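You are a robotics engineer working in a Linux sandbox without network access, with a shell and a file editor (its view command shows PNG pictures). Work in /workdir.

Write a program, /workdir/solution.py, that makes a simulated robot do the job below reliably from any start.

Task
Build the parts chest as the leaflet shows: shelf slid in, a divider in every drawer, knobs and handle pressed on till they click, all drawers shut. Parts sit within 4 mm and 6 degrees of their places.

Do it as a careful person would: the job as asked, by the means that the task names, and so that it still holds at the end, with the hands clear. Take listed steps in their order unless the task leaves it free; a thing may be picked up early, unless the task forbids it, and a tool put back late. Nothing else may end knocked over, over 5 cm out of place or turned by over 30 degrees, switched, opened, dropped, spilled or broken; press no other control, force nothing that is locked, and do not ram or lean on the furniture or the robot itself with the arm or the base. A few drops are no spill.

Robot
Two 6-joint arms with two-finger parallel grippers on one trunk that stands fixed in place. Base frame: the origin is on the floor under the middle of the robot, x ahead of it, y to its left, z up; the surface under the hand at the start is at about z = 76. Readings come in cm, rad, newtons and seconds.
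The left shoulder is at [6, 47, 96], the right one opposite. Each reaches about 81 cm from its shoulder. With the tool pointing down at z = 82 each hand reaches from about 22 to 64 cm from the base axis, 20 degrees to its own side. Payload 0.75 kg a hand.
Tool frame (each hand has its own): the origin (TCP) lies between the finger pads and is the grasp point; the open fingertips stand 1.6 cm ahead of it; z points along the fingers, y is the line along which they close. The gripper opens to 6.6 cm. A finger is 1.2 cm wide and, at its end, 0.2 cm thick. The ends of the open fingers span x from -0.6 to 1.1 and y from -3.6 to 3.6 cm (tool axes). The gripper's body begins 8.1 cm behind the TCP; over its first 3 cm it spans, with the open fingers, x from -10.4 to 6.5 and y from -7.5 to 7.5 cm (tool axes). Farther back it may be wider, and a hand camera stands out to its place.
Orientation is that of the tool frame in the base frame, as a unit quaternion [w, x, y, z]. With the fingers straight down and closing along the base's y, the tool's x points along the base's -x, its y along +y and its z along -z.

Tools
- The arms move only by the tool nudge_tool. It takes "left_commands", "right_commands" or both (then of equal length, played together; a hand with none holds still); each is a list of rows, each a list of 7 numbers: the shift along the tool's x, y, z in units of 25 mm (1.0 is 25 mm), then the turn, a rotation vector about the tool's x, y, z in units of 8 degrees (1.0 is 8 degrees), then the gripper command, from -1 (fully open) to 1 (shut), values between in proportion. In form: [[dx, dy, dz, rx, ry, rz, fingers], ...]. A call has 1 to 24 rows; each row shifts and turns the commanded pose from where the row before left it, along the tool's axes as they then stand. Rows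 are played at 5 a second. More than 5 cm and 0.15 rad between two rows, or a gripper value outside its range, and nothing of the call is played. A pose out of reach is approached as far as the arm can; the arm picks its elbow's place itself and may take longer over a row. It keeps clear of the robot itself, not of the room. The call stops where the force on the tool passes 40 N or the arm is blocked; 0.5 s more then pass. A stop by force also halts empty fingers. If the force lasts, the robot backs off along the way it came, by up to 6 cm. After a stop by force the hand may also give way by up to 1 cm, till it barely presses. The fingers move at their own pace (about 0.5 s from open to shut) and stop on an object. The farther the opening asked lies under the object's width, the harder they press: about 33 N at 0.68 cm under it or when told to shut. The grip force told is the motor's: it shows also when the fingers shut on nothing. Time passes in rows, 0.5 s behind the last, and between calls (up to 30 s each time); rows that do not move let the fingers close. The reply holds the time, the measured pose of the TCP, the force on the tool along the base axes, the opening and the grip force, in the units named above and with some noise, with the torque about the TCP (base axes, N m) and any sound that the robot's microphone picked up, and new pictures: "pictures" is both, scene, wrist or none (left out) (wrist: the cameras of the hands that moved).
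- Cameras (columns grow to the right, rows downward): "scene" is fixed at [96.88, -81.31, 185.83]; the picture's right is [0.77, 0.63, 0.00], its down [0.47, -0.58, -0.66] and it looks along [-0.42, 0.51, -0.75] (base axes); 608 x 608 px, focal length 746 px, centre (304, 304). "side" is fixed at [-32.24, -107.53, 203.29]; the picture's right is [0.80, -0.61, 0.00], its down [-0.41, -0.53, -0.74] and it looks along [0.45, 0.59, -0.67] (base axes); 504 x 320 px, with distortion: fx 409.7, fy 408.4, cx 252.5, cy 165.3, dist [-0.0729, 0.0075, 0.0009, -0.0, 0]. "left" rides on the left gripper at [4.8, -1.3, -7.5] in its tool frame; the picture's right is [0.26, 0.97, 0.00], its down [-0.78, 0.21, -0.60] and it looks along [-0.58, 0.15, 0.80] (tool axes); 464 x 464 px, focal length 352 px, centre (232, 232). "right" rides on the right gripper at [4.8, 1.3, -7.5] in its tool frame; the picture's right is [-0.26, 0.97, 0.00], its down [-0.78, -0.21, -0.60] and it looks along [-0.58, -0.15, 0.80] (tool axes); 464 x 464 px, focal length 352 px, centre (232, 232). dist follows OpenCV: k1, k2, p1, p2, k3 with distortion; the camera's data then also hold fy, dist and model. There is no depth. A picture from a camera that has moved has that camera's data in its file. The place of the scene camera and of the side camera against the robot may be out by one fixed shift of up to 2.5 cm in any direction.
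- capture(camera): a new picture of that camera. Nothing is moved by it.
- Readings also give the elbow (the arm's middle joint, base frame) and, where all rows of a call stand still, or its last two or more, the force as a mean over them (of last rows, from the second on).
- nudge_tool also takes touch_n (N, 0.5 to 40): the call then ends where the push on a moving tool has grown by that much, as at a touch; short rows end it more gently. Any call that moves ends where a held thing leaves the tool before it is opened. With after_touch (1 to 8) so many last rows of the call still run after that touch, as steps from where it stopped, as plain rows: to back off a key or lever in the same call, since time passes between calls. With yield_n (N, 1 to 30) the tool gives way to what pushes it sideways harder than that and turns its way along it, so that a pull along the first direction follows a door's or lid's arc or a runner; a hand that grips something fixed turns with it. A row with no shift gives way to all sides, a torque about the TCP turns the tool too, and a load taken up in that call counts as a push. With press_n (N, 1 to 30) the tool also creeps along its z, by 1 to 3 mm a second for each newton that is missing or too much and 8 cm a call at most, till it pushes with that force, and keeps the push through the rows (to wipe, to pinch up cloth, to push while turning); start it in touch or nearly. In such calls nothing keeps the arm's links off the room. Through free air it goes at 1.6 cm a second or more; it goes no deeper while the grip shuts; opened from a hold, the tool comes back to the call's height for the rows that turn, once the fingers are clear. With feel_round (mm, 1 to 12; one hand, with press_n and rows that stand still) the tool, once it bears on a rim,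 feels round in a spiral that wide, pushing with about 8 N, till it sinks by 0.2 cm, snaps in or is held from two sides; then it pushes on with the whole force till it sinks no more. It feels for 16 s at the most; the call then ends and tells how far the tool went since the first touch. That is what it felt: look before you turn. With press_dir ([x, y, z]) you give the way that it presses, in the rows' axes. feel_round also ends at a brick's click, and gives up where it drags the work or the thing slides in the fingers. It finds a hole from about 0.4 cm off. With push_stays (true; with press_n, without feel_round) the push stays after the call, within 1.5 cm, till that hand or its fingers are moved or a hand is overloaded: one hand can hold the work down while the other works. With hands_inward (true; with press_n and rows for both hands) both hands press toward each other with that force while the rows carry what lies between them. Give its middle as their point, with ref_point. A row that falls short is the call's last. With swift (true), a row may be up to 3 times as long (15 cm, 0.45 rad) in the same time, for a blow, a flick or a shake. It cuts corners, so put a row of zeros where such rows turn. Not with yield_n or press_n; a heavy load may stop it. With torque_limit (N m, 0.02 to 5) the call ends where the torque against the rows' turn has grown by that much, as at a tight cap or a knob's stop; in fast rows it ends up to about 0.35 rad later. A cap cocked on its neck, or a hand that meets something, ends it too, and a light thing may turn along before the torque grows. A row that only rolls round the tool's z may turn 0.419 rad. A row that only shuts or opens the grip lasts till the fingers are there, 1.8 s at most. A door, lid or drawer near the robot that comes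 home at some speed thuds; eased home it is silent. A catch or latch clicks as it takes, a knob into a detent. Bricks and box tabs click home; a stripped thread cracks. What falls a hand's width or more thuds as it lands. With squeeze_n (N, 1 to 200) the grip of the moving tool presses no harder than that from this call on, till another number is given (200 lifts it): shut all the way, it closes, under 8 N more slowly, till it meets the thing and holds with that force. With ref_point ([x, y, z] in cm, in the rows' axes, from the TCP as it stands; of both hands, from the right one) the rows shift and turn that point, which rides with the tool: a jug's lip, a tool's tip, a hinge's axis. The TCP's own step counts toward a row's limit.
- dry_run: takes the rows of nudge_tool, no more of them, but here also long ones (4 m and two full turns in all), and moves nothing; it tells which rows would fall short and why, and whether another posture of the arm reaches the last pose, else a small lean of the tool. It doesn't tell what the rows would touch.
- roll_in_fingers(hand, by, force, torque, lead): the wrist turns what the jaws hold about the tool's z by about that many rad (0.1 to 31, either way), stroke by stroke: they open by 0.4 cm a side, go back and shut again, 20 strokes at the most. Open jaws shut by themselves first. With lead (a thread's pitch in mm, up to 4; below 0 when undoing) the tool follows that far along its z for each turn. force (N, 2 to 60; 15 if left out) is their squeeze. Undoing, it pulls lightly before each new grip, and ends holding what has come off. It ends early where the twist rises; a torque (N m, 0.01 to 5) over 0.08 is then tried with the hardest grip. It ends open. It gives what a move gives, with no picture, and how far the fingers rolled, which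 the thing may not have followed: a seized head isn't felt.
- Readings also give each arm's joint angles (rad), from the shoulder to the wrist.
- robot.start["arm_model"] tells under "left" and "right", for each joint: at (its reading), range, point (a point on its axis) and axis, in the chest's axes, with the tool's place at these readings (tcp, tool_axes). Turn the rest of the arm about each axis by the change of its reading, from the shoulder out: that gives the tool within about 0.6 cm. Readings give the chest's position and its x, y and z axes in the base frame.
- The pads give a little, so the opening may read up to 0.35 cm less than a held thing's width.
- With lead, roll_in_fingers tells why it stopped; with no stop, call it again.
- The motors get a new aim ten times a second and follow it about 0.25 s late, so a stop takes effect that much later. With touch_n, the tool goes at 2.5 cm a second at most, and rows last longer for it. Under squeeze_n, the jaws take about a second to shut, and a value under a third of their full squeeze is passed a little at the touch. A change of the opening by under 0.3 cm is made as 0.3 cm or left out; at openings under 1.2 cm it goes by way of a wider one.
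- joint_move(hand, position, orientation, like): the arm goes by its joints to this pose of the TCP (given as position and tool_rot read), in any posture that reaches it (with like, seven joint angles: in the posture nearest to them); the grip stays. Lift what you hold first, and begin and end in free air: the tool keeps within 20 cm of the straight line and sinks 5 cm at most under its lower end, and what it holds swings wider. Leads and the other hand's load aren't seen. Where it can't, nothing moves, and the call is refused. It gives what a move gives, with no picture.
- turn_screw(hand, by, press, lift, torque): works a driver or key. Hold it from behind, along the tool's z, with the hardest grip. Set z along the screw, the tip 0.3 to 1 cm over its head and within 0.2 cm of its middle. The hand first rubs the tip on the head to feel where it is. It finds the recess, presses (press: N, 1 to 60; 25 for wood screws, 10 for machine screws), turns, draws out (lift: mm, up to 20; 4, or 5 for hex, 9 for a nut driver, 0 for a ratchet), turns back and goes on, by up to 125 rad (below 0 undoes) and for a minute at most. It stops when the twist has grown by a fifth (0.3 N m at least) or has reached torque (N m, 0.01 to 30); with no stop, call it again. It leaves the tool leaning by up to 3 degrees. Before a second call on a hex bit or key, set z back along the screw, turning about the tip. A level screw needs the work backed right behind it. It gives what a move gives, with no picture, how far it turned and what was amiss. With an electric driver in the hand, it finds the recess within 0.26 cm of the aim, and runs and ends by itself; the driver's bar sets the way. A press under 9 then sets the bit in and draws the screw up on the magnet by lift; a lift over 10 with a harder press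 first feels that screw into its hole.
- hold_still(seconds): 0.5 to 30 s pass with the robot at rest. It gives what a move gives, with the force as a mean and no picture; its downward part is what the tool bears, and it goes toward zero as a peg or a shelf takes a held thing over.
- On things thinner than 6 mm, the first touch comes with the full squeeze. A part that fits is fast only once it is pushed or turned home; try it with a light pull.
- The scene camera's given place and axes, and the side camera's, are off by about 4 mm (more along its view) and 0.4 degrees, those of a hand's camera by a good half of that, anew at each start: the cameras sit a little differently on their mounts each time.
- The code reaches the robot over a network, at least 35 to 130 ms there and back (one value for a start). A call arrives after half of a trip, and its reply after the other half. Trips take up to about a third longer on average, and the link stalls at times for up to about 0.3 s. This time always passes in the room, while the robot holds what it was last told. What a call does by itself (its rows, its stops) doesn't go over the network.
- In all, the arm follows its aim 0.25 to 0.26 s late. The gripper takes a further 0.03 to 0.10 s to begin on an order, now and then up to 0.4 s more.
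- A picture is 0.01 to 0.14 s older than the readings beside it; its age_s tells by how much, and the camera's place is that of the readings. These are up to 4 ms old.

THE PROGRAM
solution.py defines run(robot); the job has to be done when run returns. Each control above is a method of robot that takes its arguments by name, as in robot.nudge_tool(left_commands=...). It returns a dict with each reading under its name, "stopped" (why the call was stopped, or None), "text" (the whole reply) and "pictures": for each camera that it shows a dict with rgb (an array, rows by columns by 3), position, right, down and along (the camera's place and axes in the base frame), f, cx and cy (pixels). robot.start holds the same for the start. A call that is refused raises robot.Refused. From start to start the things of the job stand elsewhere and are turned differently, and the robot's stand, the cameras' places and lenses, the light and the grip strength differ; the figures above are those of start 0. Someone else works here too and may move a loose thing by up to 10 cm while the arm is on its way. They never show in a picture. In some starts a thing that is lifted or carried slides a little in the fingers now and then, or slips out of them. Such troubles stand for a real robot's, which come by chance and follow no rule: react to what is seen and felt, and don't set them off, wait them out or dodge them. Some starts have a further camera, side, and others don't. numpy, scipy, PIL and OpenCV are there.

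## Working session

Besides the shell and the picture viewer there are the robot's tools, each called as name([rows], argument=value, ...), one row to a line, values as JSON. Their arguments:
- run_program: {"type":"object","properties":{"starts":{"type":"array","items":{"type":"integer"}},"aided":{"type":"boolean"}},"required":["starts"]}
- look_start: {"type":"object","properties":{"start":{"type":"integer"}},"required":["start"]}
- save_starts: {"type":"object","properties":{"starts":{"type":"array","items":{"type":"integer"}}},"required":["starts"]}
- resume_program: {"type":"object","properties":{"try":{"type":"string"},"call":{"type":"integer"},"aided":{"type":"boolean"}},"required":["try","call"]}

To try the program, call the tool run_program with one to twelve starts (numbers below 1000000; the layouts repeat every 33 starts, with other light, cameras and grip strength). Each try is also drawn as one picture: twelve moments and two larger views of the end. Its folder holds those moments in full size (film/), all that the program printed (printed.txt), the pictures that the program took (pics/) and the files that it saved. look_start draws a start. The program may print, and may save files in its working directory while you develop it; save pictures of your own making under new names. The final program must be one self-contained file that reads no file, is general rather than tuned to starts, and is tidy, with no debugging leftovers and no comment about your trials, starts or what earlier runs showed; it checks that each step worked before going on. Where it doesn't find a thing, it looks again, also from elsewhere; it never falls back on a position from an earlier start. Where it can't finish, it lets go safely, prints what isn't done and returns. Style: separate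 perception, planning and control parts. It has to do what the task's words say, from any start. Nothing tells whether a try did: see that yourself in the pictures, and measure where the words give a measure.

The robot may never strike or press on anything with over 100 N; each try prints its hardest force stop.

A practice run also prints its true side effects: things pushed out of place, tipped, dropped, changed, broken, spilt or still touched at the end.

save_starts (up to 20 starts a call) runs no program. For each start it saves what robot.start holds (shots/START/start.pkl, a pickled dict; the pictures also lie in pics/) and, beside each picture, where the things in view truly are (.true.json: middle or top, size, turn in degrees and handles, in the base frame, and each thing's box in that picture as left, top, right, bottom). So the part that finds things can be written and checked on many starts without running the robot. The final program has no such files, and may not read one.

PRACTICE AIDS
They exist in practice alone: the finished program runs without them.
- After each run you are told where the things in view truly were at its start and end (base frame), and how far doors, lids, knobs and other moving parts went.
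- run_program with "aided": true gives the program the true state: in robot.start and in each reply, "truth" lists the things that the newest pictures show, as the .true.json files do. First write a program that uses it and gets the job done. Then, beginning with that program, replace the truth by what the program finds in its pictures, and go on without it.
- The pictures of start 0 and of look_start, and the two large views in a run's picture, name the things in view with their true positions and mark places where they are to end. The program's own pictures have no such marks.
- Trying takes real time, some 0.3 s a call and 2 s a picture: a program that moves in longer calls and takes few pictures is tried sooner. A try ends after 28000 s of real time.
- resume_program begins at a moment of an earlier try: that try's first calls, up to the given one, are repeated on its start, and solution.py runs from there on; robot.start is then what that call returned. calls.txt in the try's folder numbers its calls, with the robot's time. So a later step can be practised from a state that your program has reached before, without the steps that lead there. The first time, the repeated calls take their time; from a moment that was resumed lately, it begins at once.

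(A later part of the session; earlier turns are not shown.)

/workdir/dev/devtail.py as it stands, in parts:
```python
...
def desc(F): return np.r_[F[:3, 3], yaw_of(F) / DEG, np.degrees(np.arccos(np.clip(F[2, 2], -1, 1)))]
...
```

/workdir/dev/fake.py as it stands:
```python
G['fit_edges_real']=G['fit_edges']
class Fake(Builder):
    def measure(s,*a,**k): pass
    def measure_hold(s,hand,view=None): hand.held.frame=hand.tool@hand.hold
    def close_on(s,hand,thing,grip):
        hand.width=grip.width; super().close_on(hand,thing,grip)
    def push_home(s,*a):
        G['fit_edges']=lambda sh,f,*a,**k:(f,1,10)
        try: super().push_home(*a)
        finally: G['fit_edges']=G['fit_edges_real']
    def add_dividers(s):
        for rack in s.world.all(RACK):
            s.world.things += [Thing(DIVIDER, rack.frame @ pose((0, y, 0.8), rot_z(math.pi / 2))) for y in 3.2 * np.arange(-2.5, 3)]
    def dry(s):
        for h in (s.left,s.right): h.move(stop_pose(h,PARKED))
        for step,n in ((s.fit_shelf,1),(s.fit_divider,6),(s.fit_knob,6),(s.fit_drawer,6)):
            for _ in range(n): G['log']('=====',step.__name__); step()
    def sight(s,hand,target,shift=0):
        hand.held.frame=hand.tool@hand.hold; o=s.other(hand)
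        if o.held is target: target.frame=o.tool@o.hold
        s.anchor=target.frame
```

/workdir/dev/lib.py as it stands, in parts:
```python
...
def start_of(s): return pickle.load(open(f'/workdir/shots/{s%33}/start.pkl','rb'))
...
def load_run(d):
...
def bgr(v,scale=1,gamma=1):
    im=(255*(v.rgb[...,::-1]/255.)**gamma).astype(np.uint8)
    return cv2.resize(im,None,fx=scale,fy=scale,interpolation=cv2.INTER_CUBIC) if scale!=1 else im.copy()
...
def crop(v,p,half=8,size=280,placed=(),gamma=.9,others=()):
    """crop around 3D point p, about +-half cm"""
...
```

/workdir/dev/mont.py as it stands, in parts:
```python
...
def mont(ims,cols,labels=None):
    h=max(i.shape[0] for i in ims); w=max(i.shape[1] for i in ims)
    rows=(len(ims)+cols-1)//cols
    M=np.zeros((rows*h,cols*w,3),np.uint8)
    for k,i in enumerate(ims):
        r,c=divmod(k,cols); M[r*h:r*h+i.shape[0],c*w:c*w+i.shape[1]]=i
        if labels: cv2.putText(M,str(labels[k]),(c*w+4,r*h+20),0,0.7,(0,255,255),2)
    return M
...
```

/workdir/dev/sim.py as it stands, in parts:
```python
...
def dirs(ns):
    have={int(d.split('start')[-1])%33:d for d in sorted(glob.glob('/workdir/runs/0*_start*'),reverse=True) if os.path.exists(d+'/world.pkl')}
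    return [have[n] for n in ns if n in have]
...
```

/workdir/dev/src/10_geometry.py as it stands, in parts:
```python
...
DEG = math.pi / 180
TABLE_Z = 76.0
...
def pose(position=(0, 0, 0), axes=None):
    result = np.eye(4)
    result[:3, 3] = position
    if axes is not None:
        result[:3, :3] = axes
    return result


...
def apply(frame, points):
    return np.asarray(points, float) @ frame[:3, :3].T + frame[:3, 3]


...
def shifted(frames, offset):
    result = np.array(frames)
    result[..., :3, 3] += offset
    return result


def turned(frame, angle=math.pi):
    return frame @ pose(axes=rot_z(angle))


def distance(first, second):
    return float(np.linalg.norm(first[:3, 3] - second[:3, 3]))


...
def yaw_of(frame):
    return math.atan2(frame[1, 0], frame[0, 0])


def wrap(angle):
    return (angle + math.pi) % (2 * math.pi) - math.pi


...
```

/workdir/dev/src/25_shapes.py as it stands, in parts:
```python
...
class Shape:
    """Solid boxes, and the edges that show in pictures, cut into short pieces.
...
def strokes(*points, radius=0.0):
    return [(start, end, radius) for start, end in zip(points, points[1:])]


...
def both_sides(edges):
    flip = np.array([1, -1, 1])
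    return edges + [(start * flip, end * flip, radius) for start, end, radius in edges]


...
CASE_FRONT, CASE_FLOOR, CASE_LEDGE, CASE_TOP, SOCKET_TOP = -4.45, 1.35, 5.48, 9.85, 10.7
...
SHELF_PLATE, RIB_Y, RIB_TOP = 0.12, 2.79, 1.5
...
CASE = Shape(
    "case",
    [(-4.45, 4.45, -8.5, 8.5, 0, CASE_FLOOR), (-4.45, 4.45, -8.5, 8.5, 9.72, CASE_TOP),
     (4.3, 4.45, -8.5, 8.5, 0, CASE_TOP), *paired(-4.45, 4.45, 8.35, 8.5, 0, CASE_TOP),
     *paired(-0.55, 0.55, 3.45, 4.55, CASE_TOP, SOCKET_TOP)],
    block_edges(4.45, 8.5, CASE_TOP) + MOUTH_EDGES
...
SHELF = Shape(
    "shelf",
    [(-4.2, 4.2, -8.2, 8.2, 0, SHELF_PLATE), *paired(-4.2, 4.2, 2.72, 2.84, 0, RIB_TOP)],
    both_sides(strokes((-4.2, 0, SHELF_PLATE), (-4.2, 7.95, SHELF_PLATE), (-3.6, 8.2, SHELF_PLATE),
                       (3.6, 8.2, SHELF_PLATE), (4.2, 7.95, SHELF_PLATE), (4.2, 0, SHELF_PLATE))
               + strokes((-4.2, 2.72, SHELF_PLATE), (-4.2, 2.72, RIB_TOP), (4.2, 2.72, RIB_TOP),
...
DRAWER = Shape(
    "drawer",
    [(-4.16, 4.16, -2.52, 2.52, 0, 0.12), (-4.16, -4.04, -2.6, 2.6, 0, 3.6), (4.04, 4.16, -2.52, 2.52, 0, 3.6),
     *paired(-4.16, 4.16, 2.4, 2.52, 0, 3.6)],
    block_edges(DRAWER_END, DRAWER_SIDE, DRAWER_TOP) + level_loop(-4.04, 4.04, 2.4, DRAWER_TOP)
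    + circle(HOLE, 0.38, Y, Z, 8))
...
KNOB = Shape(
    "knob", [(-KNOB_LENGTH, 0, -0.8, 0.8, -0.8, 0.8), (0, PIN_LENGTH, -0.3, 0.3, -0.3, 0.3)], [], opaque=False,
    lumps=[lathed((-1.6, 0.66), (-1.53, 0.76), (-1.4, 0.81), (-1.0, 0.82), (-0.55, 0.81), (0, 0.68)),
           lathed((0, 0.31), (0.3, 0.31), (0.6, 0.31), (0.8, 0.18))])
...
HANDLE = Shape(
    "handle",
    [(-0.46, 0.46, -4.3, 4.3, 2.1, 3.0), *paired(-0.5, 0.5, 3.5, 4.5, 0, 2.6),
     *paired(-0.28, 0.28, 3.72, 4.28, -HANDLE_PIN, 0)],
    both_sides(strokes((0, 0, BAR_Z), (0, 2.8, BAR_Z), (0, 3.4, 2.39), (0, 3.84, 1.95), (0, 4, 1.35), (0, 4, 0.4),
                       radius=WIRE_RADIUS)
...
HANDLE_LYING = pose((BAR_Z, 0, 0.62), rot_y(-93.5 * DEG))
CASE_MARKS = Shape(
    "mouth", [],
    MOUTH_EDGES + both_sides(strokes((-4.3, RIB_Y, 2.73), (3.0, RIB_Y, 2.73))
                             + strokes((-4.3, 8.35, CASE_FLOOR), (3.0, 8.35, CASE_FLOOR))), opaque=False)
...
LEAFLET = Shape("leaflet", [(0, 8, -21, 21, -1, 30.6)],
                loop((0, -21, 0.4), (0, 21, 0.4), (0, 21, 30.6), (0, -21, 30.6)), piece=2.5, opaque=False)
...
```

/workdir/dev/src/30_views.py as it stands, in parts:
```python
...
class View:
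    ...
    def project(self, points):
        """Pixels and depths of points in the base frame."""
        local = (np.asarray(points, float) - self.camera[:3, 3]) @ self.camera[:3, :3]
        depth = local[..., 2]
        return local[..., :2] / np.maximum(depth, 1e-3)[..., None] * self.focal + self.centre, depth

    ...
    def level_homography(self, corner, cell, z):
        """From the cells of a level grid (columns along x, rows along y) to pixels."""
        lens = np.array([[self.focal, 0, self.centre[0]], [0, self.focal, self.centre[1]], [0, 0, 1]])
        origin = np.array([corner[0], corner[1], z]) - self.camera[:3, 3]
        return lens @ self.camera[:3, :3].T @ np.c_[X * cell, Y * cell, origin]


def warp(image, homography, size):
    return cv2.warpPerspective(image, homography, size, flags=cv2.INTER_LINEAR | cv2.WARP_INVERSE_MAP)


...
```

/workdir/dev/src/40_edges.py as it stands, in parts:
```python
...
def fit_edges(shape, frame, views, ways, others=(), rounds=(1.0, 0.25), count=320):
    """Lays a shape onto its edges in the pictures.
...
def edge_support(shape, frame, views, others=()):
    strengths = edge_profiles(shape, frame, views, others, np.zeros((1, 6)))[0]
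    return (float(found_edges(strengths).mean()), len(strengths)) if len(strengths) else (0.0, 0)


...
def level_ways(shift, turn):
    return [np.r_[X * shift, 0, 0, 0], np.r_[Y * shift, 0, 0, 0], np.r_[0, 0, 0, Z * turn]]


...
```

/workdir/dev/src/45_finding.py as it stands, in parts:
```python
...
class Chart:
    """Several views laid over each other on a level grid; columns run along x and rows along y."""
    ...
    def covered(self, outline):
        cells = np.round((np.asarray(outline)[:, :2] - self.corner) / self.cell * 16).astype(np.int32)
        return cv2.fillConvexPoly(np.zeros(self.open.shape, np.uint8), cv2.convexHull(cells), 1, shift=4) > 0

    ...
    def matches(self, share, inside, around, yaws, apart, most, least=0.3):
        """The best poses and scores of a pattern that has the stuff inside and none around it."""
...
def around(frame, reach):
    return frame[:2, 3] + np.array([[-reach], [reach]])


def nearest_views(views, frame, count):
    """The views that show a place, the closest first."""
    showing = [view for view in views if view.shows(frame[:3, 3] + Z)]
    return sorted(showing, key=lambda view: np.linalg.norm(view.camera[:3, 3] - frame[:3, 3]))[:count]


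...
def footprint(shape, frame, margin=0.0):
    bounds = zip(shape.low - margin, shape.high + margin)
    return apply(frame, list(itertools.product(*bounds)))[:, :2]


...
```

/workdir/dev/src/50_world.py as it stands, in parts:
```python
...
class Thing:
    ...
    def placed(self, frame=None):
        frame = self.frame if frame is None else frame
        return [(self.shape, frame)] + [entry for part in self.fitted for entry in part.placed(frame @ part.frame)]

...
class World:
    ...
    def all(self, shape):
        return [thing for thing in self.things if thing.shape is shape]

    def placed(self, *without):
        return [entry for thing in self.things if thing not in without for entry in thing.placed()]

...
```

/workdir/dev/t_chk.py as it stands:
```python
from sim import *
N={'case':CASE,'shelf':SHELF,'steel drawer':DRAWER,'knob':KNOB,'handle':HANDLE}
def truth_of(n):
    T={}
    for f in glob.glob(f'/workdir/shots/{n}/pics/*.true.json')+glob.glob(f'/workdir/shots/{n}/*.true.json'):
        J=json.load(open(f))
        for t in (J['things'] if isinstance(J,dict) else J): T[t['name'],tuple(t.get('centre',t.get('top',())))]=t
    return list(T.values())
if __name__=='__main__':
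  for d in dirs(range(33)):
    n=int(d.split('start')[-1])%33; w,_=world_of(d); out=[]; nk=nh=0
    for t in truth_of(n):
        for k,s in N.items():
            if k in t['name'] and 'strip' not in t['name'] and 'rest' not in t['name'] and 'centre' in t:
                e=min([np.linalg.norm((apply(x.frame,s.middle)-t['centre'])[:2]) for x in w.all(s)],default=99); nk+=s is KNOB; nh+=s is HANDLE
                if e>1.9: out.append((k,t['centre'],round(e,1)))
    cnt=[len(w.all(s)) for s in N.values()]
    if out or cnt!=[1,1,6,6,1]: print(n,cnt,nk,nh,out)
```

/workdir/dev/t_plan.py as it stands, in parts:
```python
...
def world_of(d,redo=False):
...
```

View /workdir/v/a.png

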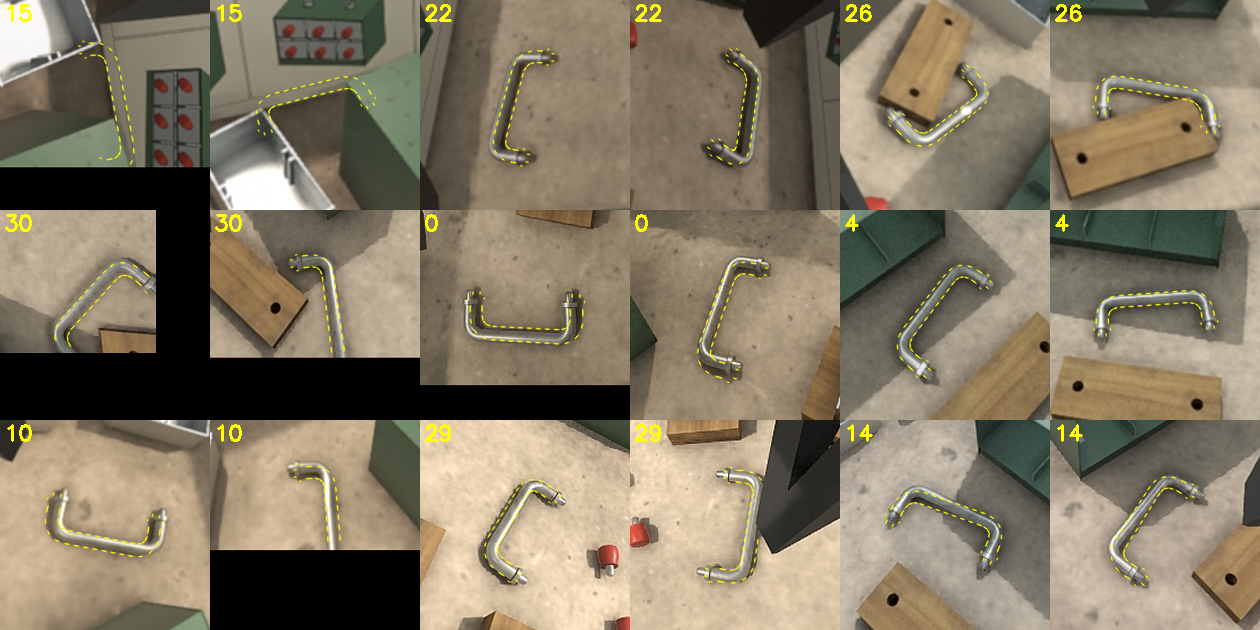

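```bash
cd /workdir/dev && cat > t_top.py <<'E'
from sim import *
def top(V,placed,cell=.125,area=((32,-70),(80,52))):
    c=np.array(area[0],float); size=tuple(int(x) for x in (np.array(area[1])-c)/cell); tot=np.zeros(size[::-1]+(3,),np.float32); W=np.zeros(size[::-1],np.float32)
    P=c+cell*np.stack(np.meshgrid(*map(np.arange,size)),-1)
    for v in V:
        H=v.level_homography(c,cell,TABLE_Z+.8); m=warp(v.clear,H,size)*(v.project(np.dstack([P,np.full(P.shape[:2],76.)]))[1]>1)
        w=m*(20/np.linalg.norm(np.dstack([P,np.full(P.shape[:2],60.)])-v.camera[:3,3],axis=2)*2.5)**40*1e-3
        tot+=w[...,None]*warp(bgr(v,1,.75),H,size); W+=w
    im=(tot/(W[...,None]+1e-30)).astype(np.uint8)
    for s,F in placed:
        cv2.polylines(im,[cv2.convexHull(((footprint(s,F)-c)/cell).astype(np.int32))],True,{HANDLE:(255,0,255),SHELF:(255,255,0)}.get(s,(0,255,255)),1)
    return np.ascontiguousarray(im.transpose(1,0,2)[::-1,::-1])
if __name__=='__main__':
    ims=[]
    for d in dirs(eval('np.r_['+sys.argv[1]+']')):
        w,_=world_of(d); ims.append(top(load_run(d)[2]['tour'],w.placed()))
    cv2.imwrite('../v/a.png',np.vstack(ims))
E
python3 t_top.py 15,17,23
```

```text
(no output)
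```

View /workdir/v/a.png

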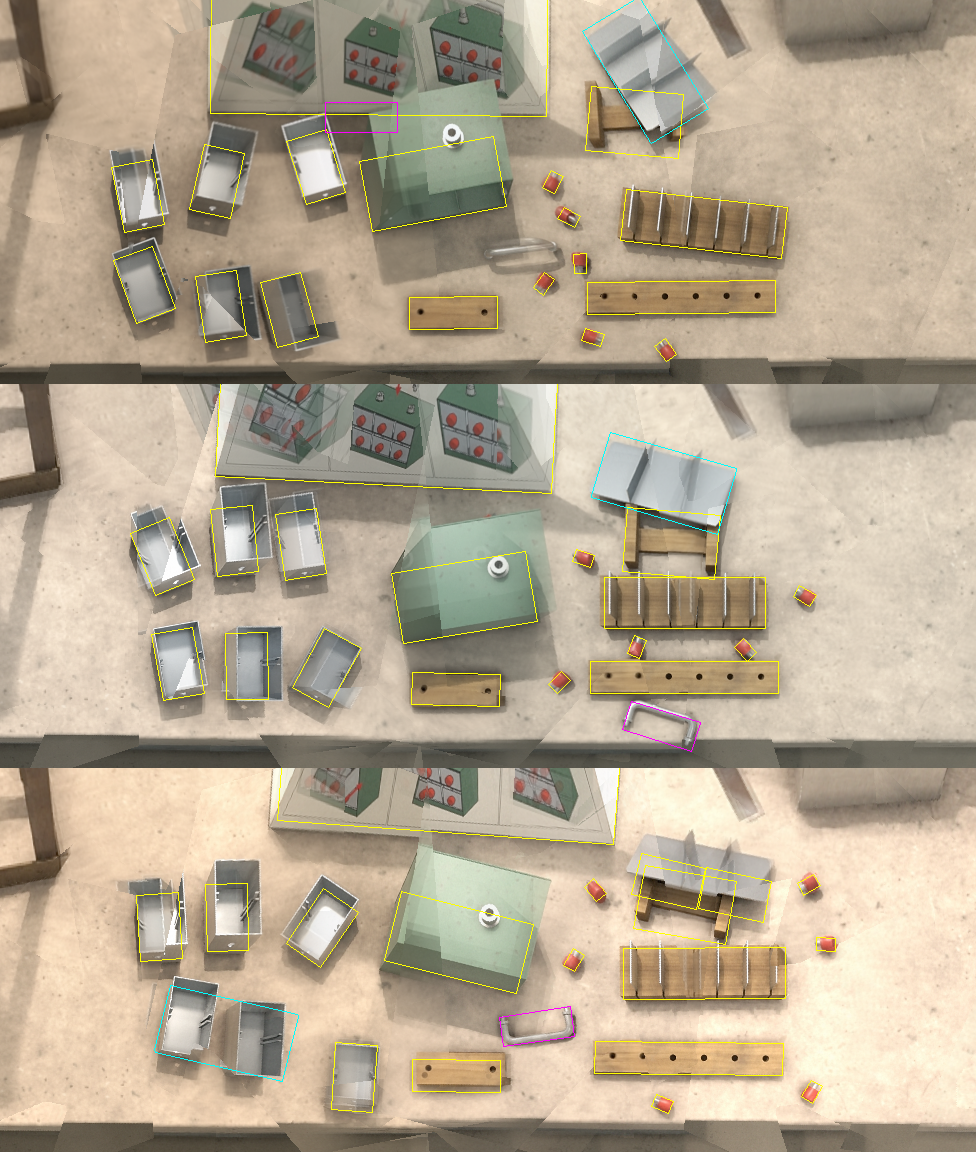

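```bash
cd /workdir/dev && python3 - <<'E'
import sys; sys.path.insert(0,'/workdir/dev')
from sim import *
from t_chk import truth_of
print([(t['name'],t.get('centre')) for t in truth_of(17) if 'knob' in t['name']])
w,_=world_of(dirs([17])[0]); print([desc(t.frame)[:2].round(0) for t in w.all(KNOB)], desc(w.all(CASE)[0].frame))
D,arms,V=load_run(dirs([17])[0]); S=start_of(17)
ims=[cv2.resize(cv2.imread(sorted(glob.glob('/workdir/runs/017_start17/film/*'))[1]),(400,400))]
for v in nearest_views(V['tour'],pose((62,-8,76)),20)[:7]: ims.append(crop(v,(58,-8,77),14,200))
a=mont(ims[1:]+[ims[-1]*0],4,range(8))
cv2.imwrite('/workdir/v/a.png',np.hstack([ims[0],a]))
E
```

```text
[('red knob', [58.0, -20.8, 76.8]), ('red knob', [47.0, -27.6, 76.8])]
[array([ 58., -21.]), array([ 48., -28.]), array([ 46., -41.]), array([ 54., -48.]), array([ 42., -18.])] [53.31 -6.08 76.02  9.31  0.  ]
```

View /workdir/v/a.png

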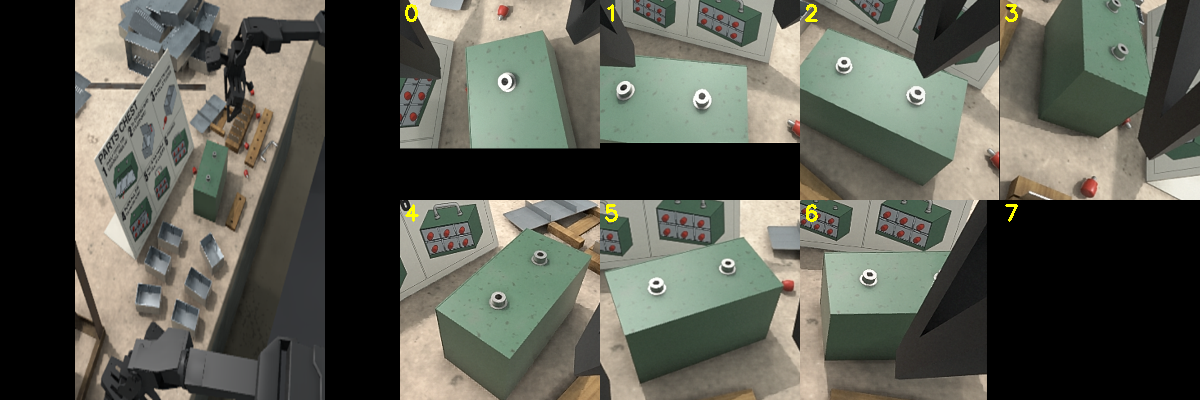

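```bash
cd /workdir/dev && cat > t_face.py <<'E'
from t_chk import *
M2=Shape('m',[],[e for z in (1.23,CASE_FLOOR) for e in strokes((-4.45,-8.0,z),(-4.45,8.0,z))]+both_sides([((-4.33,y,CASE_FLOOR),(-4.33,y,2.73),0.0) for y in (2.73,2.85)]+strokes((-4.3,RIB_Y,2.73),(3.0,RIB_Y,2.73))+strokes((-4.3,8.35,CASE_FLOOR),(3.0,8.35,CASE_FLOOR))),opaque=False)
for d in dirs(eval('np.r_['+sys.argv[1]+']')):
    n=int(d.split('start')[-1])%33; w,_=world_of(d); V=load_run(d)[2]['tour']; F=w.all(CASE)[0].frame
    t=[t for t in truth_of(n) if 'case' in t['name']][0]; ok=abs(wrap((t['yaw']+90)*DEG-yaw_of(F)))<1
    T=F if ok else turned(F); vs=nearest_views(V,shifted(F,Z*7),8); va=nearest_views(V,F,24)
    f=lambda M,G,v:'%.2f/%d'%edge_support(M,G,v,[(CASE,G)])
    print(n,'ok' if ok else 'WRONG',round(yaw_of(T)/DEG),f(CASE_MARKS,T,vs),f(CASE_MARKS,turned(T),vs),'|',f(M2,T,V),f(M2,turned(T),V),end=' ;; ' if n%2==0 else '\n',flush=True)
E
python3 t_face.py 0:16 > /tmp/f1.txt & python3 t_face.py 16:33 > /tmp/f2.txt; wait; cat /tmp/f1.txt /tmp/f2.txt
```

```text
0 ok -33 0.94/370 0.71/163 | 0.89/307 0.31/81 ;; 1 ok -9 0.95/459 0.93/91 | 0.92/433 0.24/14
2 ok 2 0.95/512 0.93/105 | 0.92/531 0.35/31 ;; 3 ok 177 0.87/104 0.54/527 | 0.13/21 0.37/528
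4 ok -2 0.96/492 0.94/95 | 0.95/483 0.30/14 ;; 5 ok -1 0.94/441 0.90/107 | 0.90/402 0.22/21
6 ok 174 0.93/129 0.55/437 | 0.19/23 0.39/417 ;; 7 ok 5 0.97/518 0.95/89 | 0.94/532 0.44/14
8 ok -166 0.87/117 0.56/463 | 0.10/14 0.41/397 ;; 9 ok 6 0.95/341 0.87/100 | 0.90/268 0.21/26
10 ok -165 0.91/155 0.56/447 | 0.70/58 0.46/438 ;; 11 ok 3 0.96/522 0.93/91 | 0.92/566 0.16/21
12 ok -33 0.95/309 0.96/152 | 0.91/342 0.71/66 ;; 13 WRONG -177 0.88/101 0.59/489 | 0.26/24 0.48/472
14 ok -5 0.94/507 0.90/95 | 0.92/540 0.19/13 ;; 15 ok 11 0.96/493 0.93/89 | 0.93/477 0.32/14
16 ok -14 0.96/518 0.91/95 | 0.91/509 0.23/21 ;; 17 WRONG -171 0.97/86 0.63/386 | 0.19/14 0.47/347
18 ok -176 0.97/90 0.62/227 | 0.08/21 0.50/294 ;; 19 ok -24 0.97/492 0.97/97 | 0.93/454 0.41/33
20 WRONG 178 0.83/105 0.57/384 | 0.14/24 0.47/330 ;; 21 ok 81 0.98/229 0.97/154 | 0.96/243 0.65/192
22 ok 96 0.95/221 0.77/233 | 0.93/199 0.46/255 ;; 23 WRONG 166 0.81/105 0.50/459 | 0.19/20 0.37/489
24 WRONG -178 0.95/89 0.57/352 | 0.33/14 0.44/303 ;; 25 ok 156 0.89/115 0.53/399 | 0.39/24 0.37/409
26 ok -9 0.90/422 0.91/109 | 0.89/401 0.07/14 ;; 27 ok -4 0.96/413 0.98/104 | 0.93/440 0.21/15
28 ok -10 0.97/424 0.99/101 | 0.93/426 0.21/14 ;; 29 ok -84 0.98/309 0.75/174 | 0.98/254 0.32/236
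30 ok -20 0.98/494 0.97/94 | 0.94/455 0.43/24 ;; 31 ok -2 0.95/441 0.92/94 | 0.93/469 0.26/13
32 WRONG -159 0.93/119 0.57/435 | 0.50/38 0.40/421 ;; 
```

```bash
cd /workdir/dev && cat > t_hf.py <<'E'
from t_chk import *
def cands(chart,others):
    share = np.sqrt(chart.share("steel", 0.6)[0])
    share = np.maximum(share - cv2.morphologyEx(share, cv2.MORPH_OPEN, np.ones((int(2.2 / chart.cell),) * 2)), 0)
    bars = [(-0.2, 0.2, -3.2, 3.2), (0.5, 2.6, 3.8, 4.2), (0.5, 2.6, -4.2, -3.8)]
    out=[]
    for flat, score in chart.matches(share, bars, [(-1.5, 4.2, -5.4, 5.4)], np.arange(0, 360, 7.5) * DEG, 3, 5, 0.1):
        frame = flat @ HANDLE_LYING; vs=nearest_views(chart.views, frame, 6)
        frame, support, count = fit_edges(HANDLE, frame, vs, level_ways(0.25, 4 * DEG), others)
        out.append((score,support,frame))
    return out
for d in dirs(eval('np.r_['+sys.argv[1]+']')):
    n=int(d.split('start')[-1])%33; w,_=world_of(d); V=load_run(d)[2]['tour']; c=Chart(V)
    for s,F in w.placed():
        if s in (CASE,SHELF,DRAWER): c.open&=~c.covered(footprint(s,F,.8))
        if s is LEAFLET: c.open&=~c.covered(apply(F,[(x,y,0) for x in (-1,40) for y in (-24,24)]))
    H=w.all(HANDLE)[0].frame if n!=15 else pose((50,-13,76))
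    o=cands(c,[p for p in w.placed() if p[0] in (CASE,DRAWER)]); tr=[x for x in o if distance(x[2],H)<(1 if n!=15 else 4)]; fa=[x for x in o if not any(x is y for y in tr)]
    print(n,'T',*['%.2f/%.2f'%x[:2] for x in tr[:1]],'F','%.2f/%.2f'%max(fa,key=lambda x:x[1]*(.5+x[0]))[:2] if fa else '',end=' ;; ' if n%3!=2 else '\n',flush=True)
E
python3 t_hf.py 0:15 > /tmp/f1.txt & python3 t_hf.py 15:33 > /tmp/f2.txt; wait; cat /tmp/f1.txt /tmp/f2.txt
```

```text
0 T 0.63/0.89 F 0.51/0.50 ;; 1 T 0.71/0.82 F 0.38/0.68 ;; 2 T 0.66/0.89 F 0.31/0.51
3 T 0.57/0.81 F 0.43/0.59 ;; 4 T 0.72/0.93 F 0.43/0.50 ;; 5 T 0.61/0.82 F 0.44/0.46
6 T 0.67/0.81 F 0.32/0.58 ;; 7 T 0.62/0.91 F 0.45/0.60 ;; 8 T 0.64/0.83 F 0.43/0.53
9 T 0.65/0.87 F 0.35/0.57 ;; 10 T 0.71/0.86 F 0.37/0.51 ;; 11 T 0.65/0.87 F 0.40/0.69
12 T 0.66/0.84 F 0.37/0.52 ;; 13 T 0.49/0.88 F 0.41/0.59 ;; 14 T 0.64/0.90 F 0.41/0.37
15 T F 0.55/0.55 ;; 16 T 0.65/0.91 F 0.33/0.54 ;; 17 T 0.65/0.76 F 0.41/0.47
18 T 0.73/0.80 F 0.40/0.42 ;; 19 T 0.70/0.80 F 0.39/0.48 ;; 20 T 0.63/0.82 F 0.34/0.58
21 T 0.70/0.91 F 0.39/0.55 ;; 22 T 0.65/0.93 F 0.40/0.57 ;; 23 T 0.56/0.93 F 0.38/0.65
24 T 0.70/0.85 F 0.36/0.73 ;; 25 T 0.66/0.84 F 0.46/0.53 ;; 26 T 0.63/0.83 F 0.33/0.44
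27 T 0.62/0.91 F 0.40/0.60 ;; 28 T 0.67/0.81 F 0.40/0.52 ;; 29 T 0.65/0.93 F 0.37/0.65
30 T 0.66/0.76 F 0.34/0.52 ;; 31 T 0.64/0.88 F 0.33/0.47 ;; 32 T 0.43/0.83 F 0.44/0.48
```

```bash
cd /workdir/dev && cat > t_x.py <<'E'
from t_chk import *
d=dirs([15])[0]; V=load_run(d)[2]['tour']; c=Chart(V,around(pose((49,-13,76)),10))
ims=[crop(v,(48.5,-13,76.5),8,160) for v in nearest_views(V,pose((48.5,-13,76)),8)]
g=lambda a:cv2.resize(cv2.cvtColor((255*np.clip(a,0,1)).astype(np.uint8).T[::-1,::-1],cv2.COLOR_GRAY2BGR),(160,160),interpolation=0)
ims+=[g(np.sqrt(c.share('steel',.6)[0])),g(1-c.share('bench',.6)[0])]
cv2.imwrite('../v/a.png',mont(ims,5,range(10)))
E
python3 t_x.py
```

```text
(no output)
```

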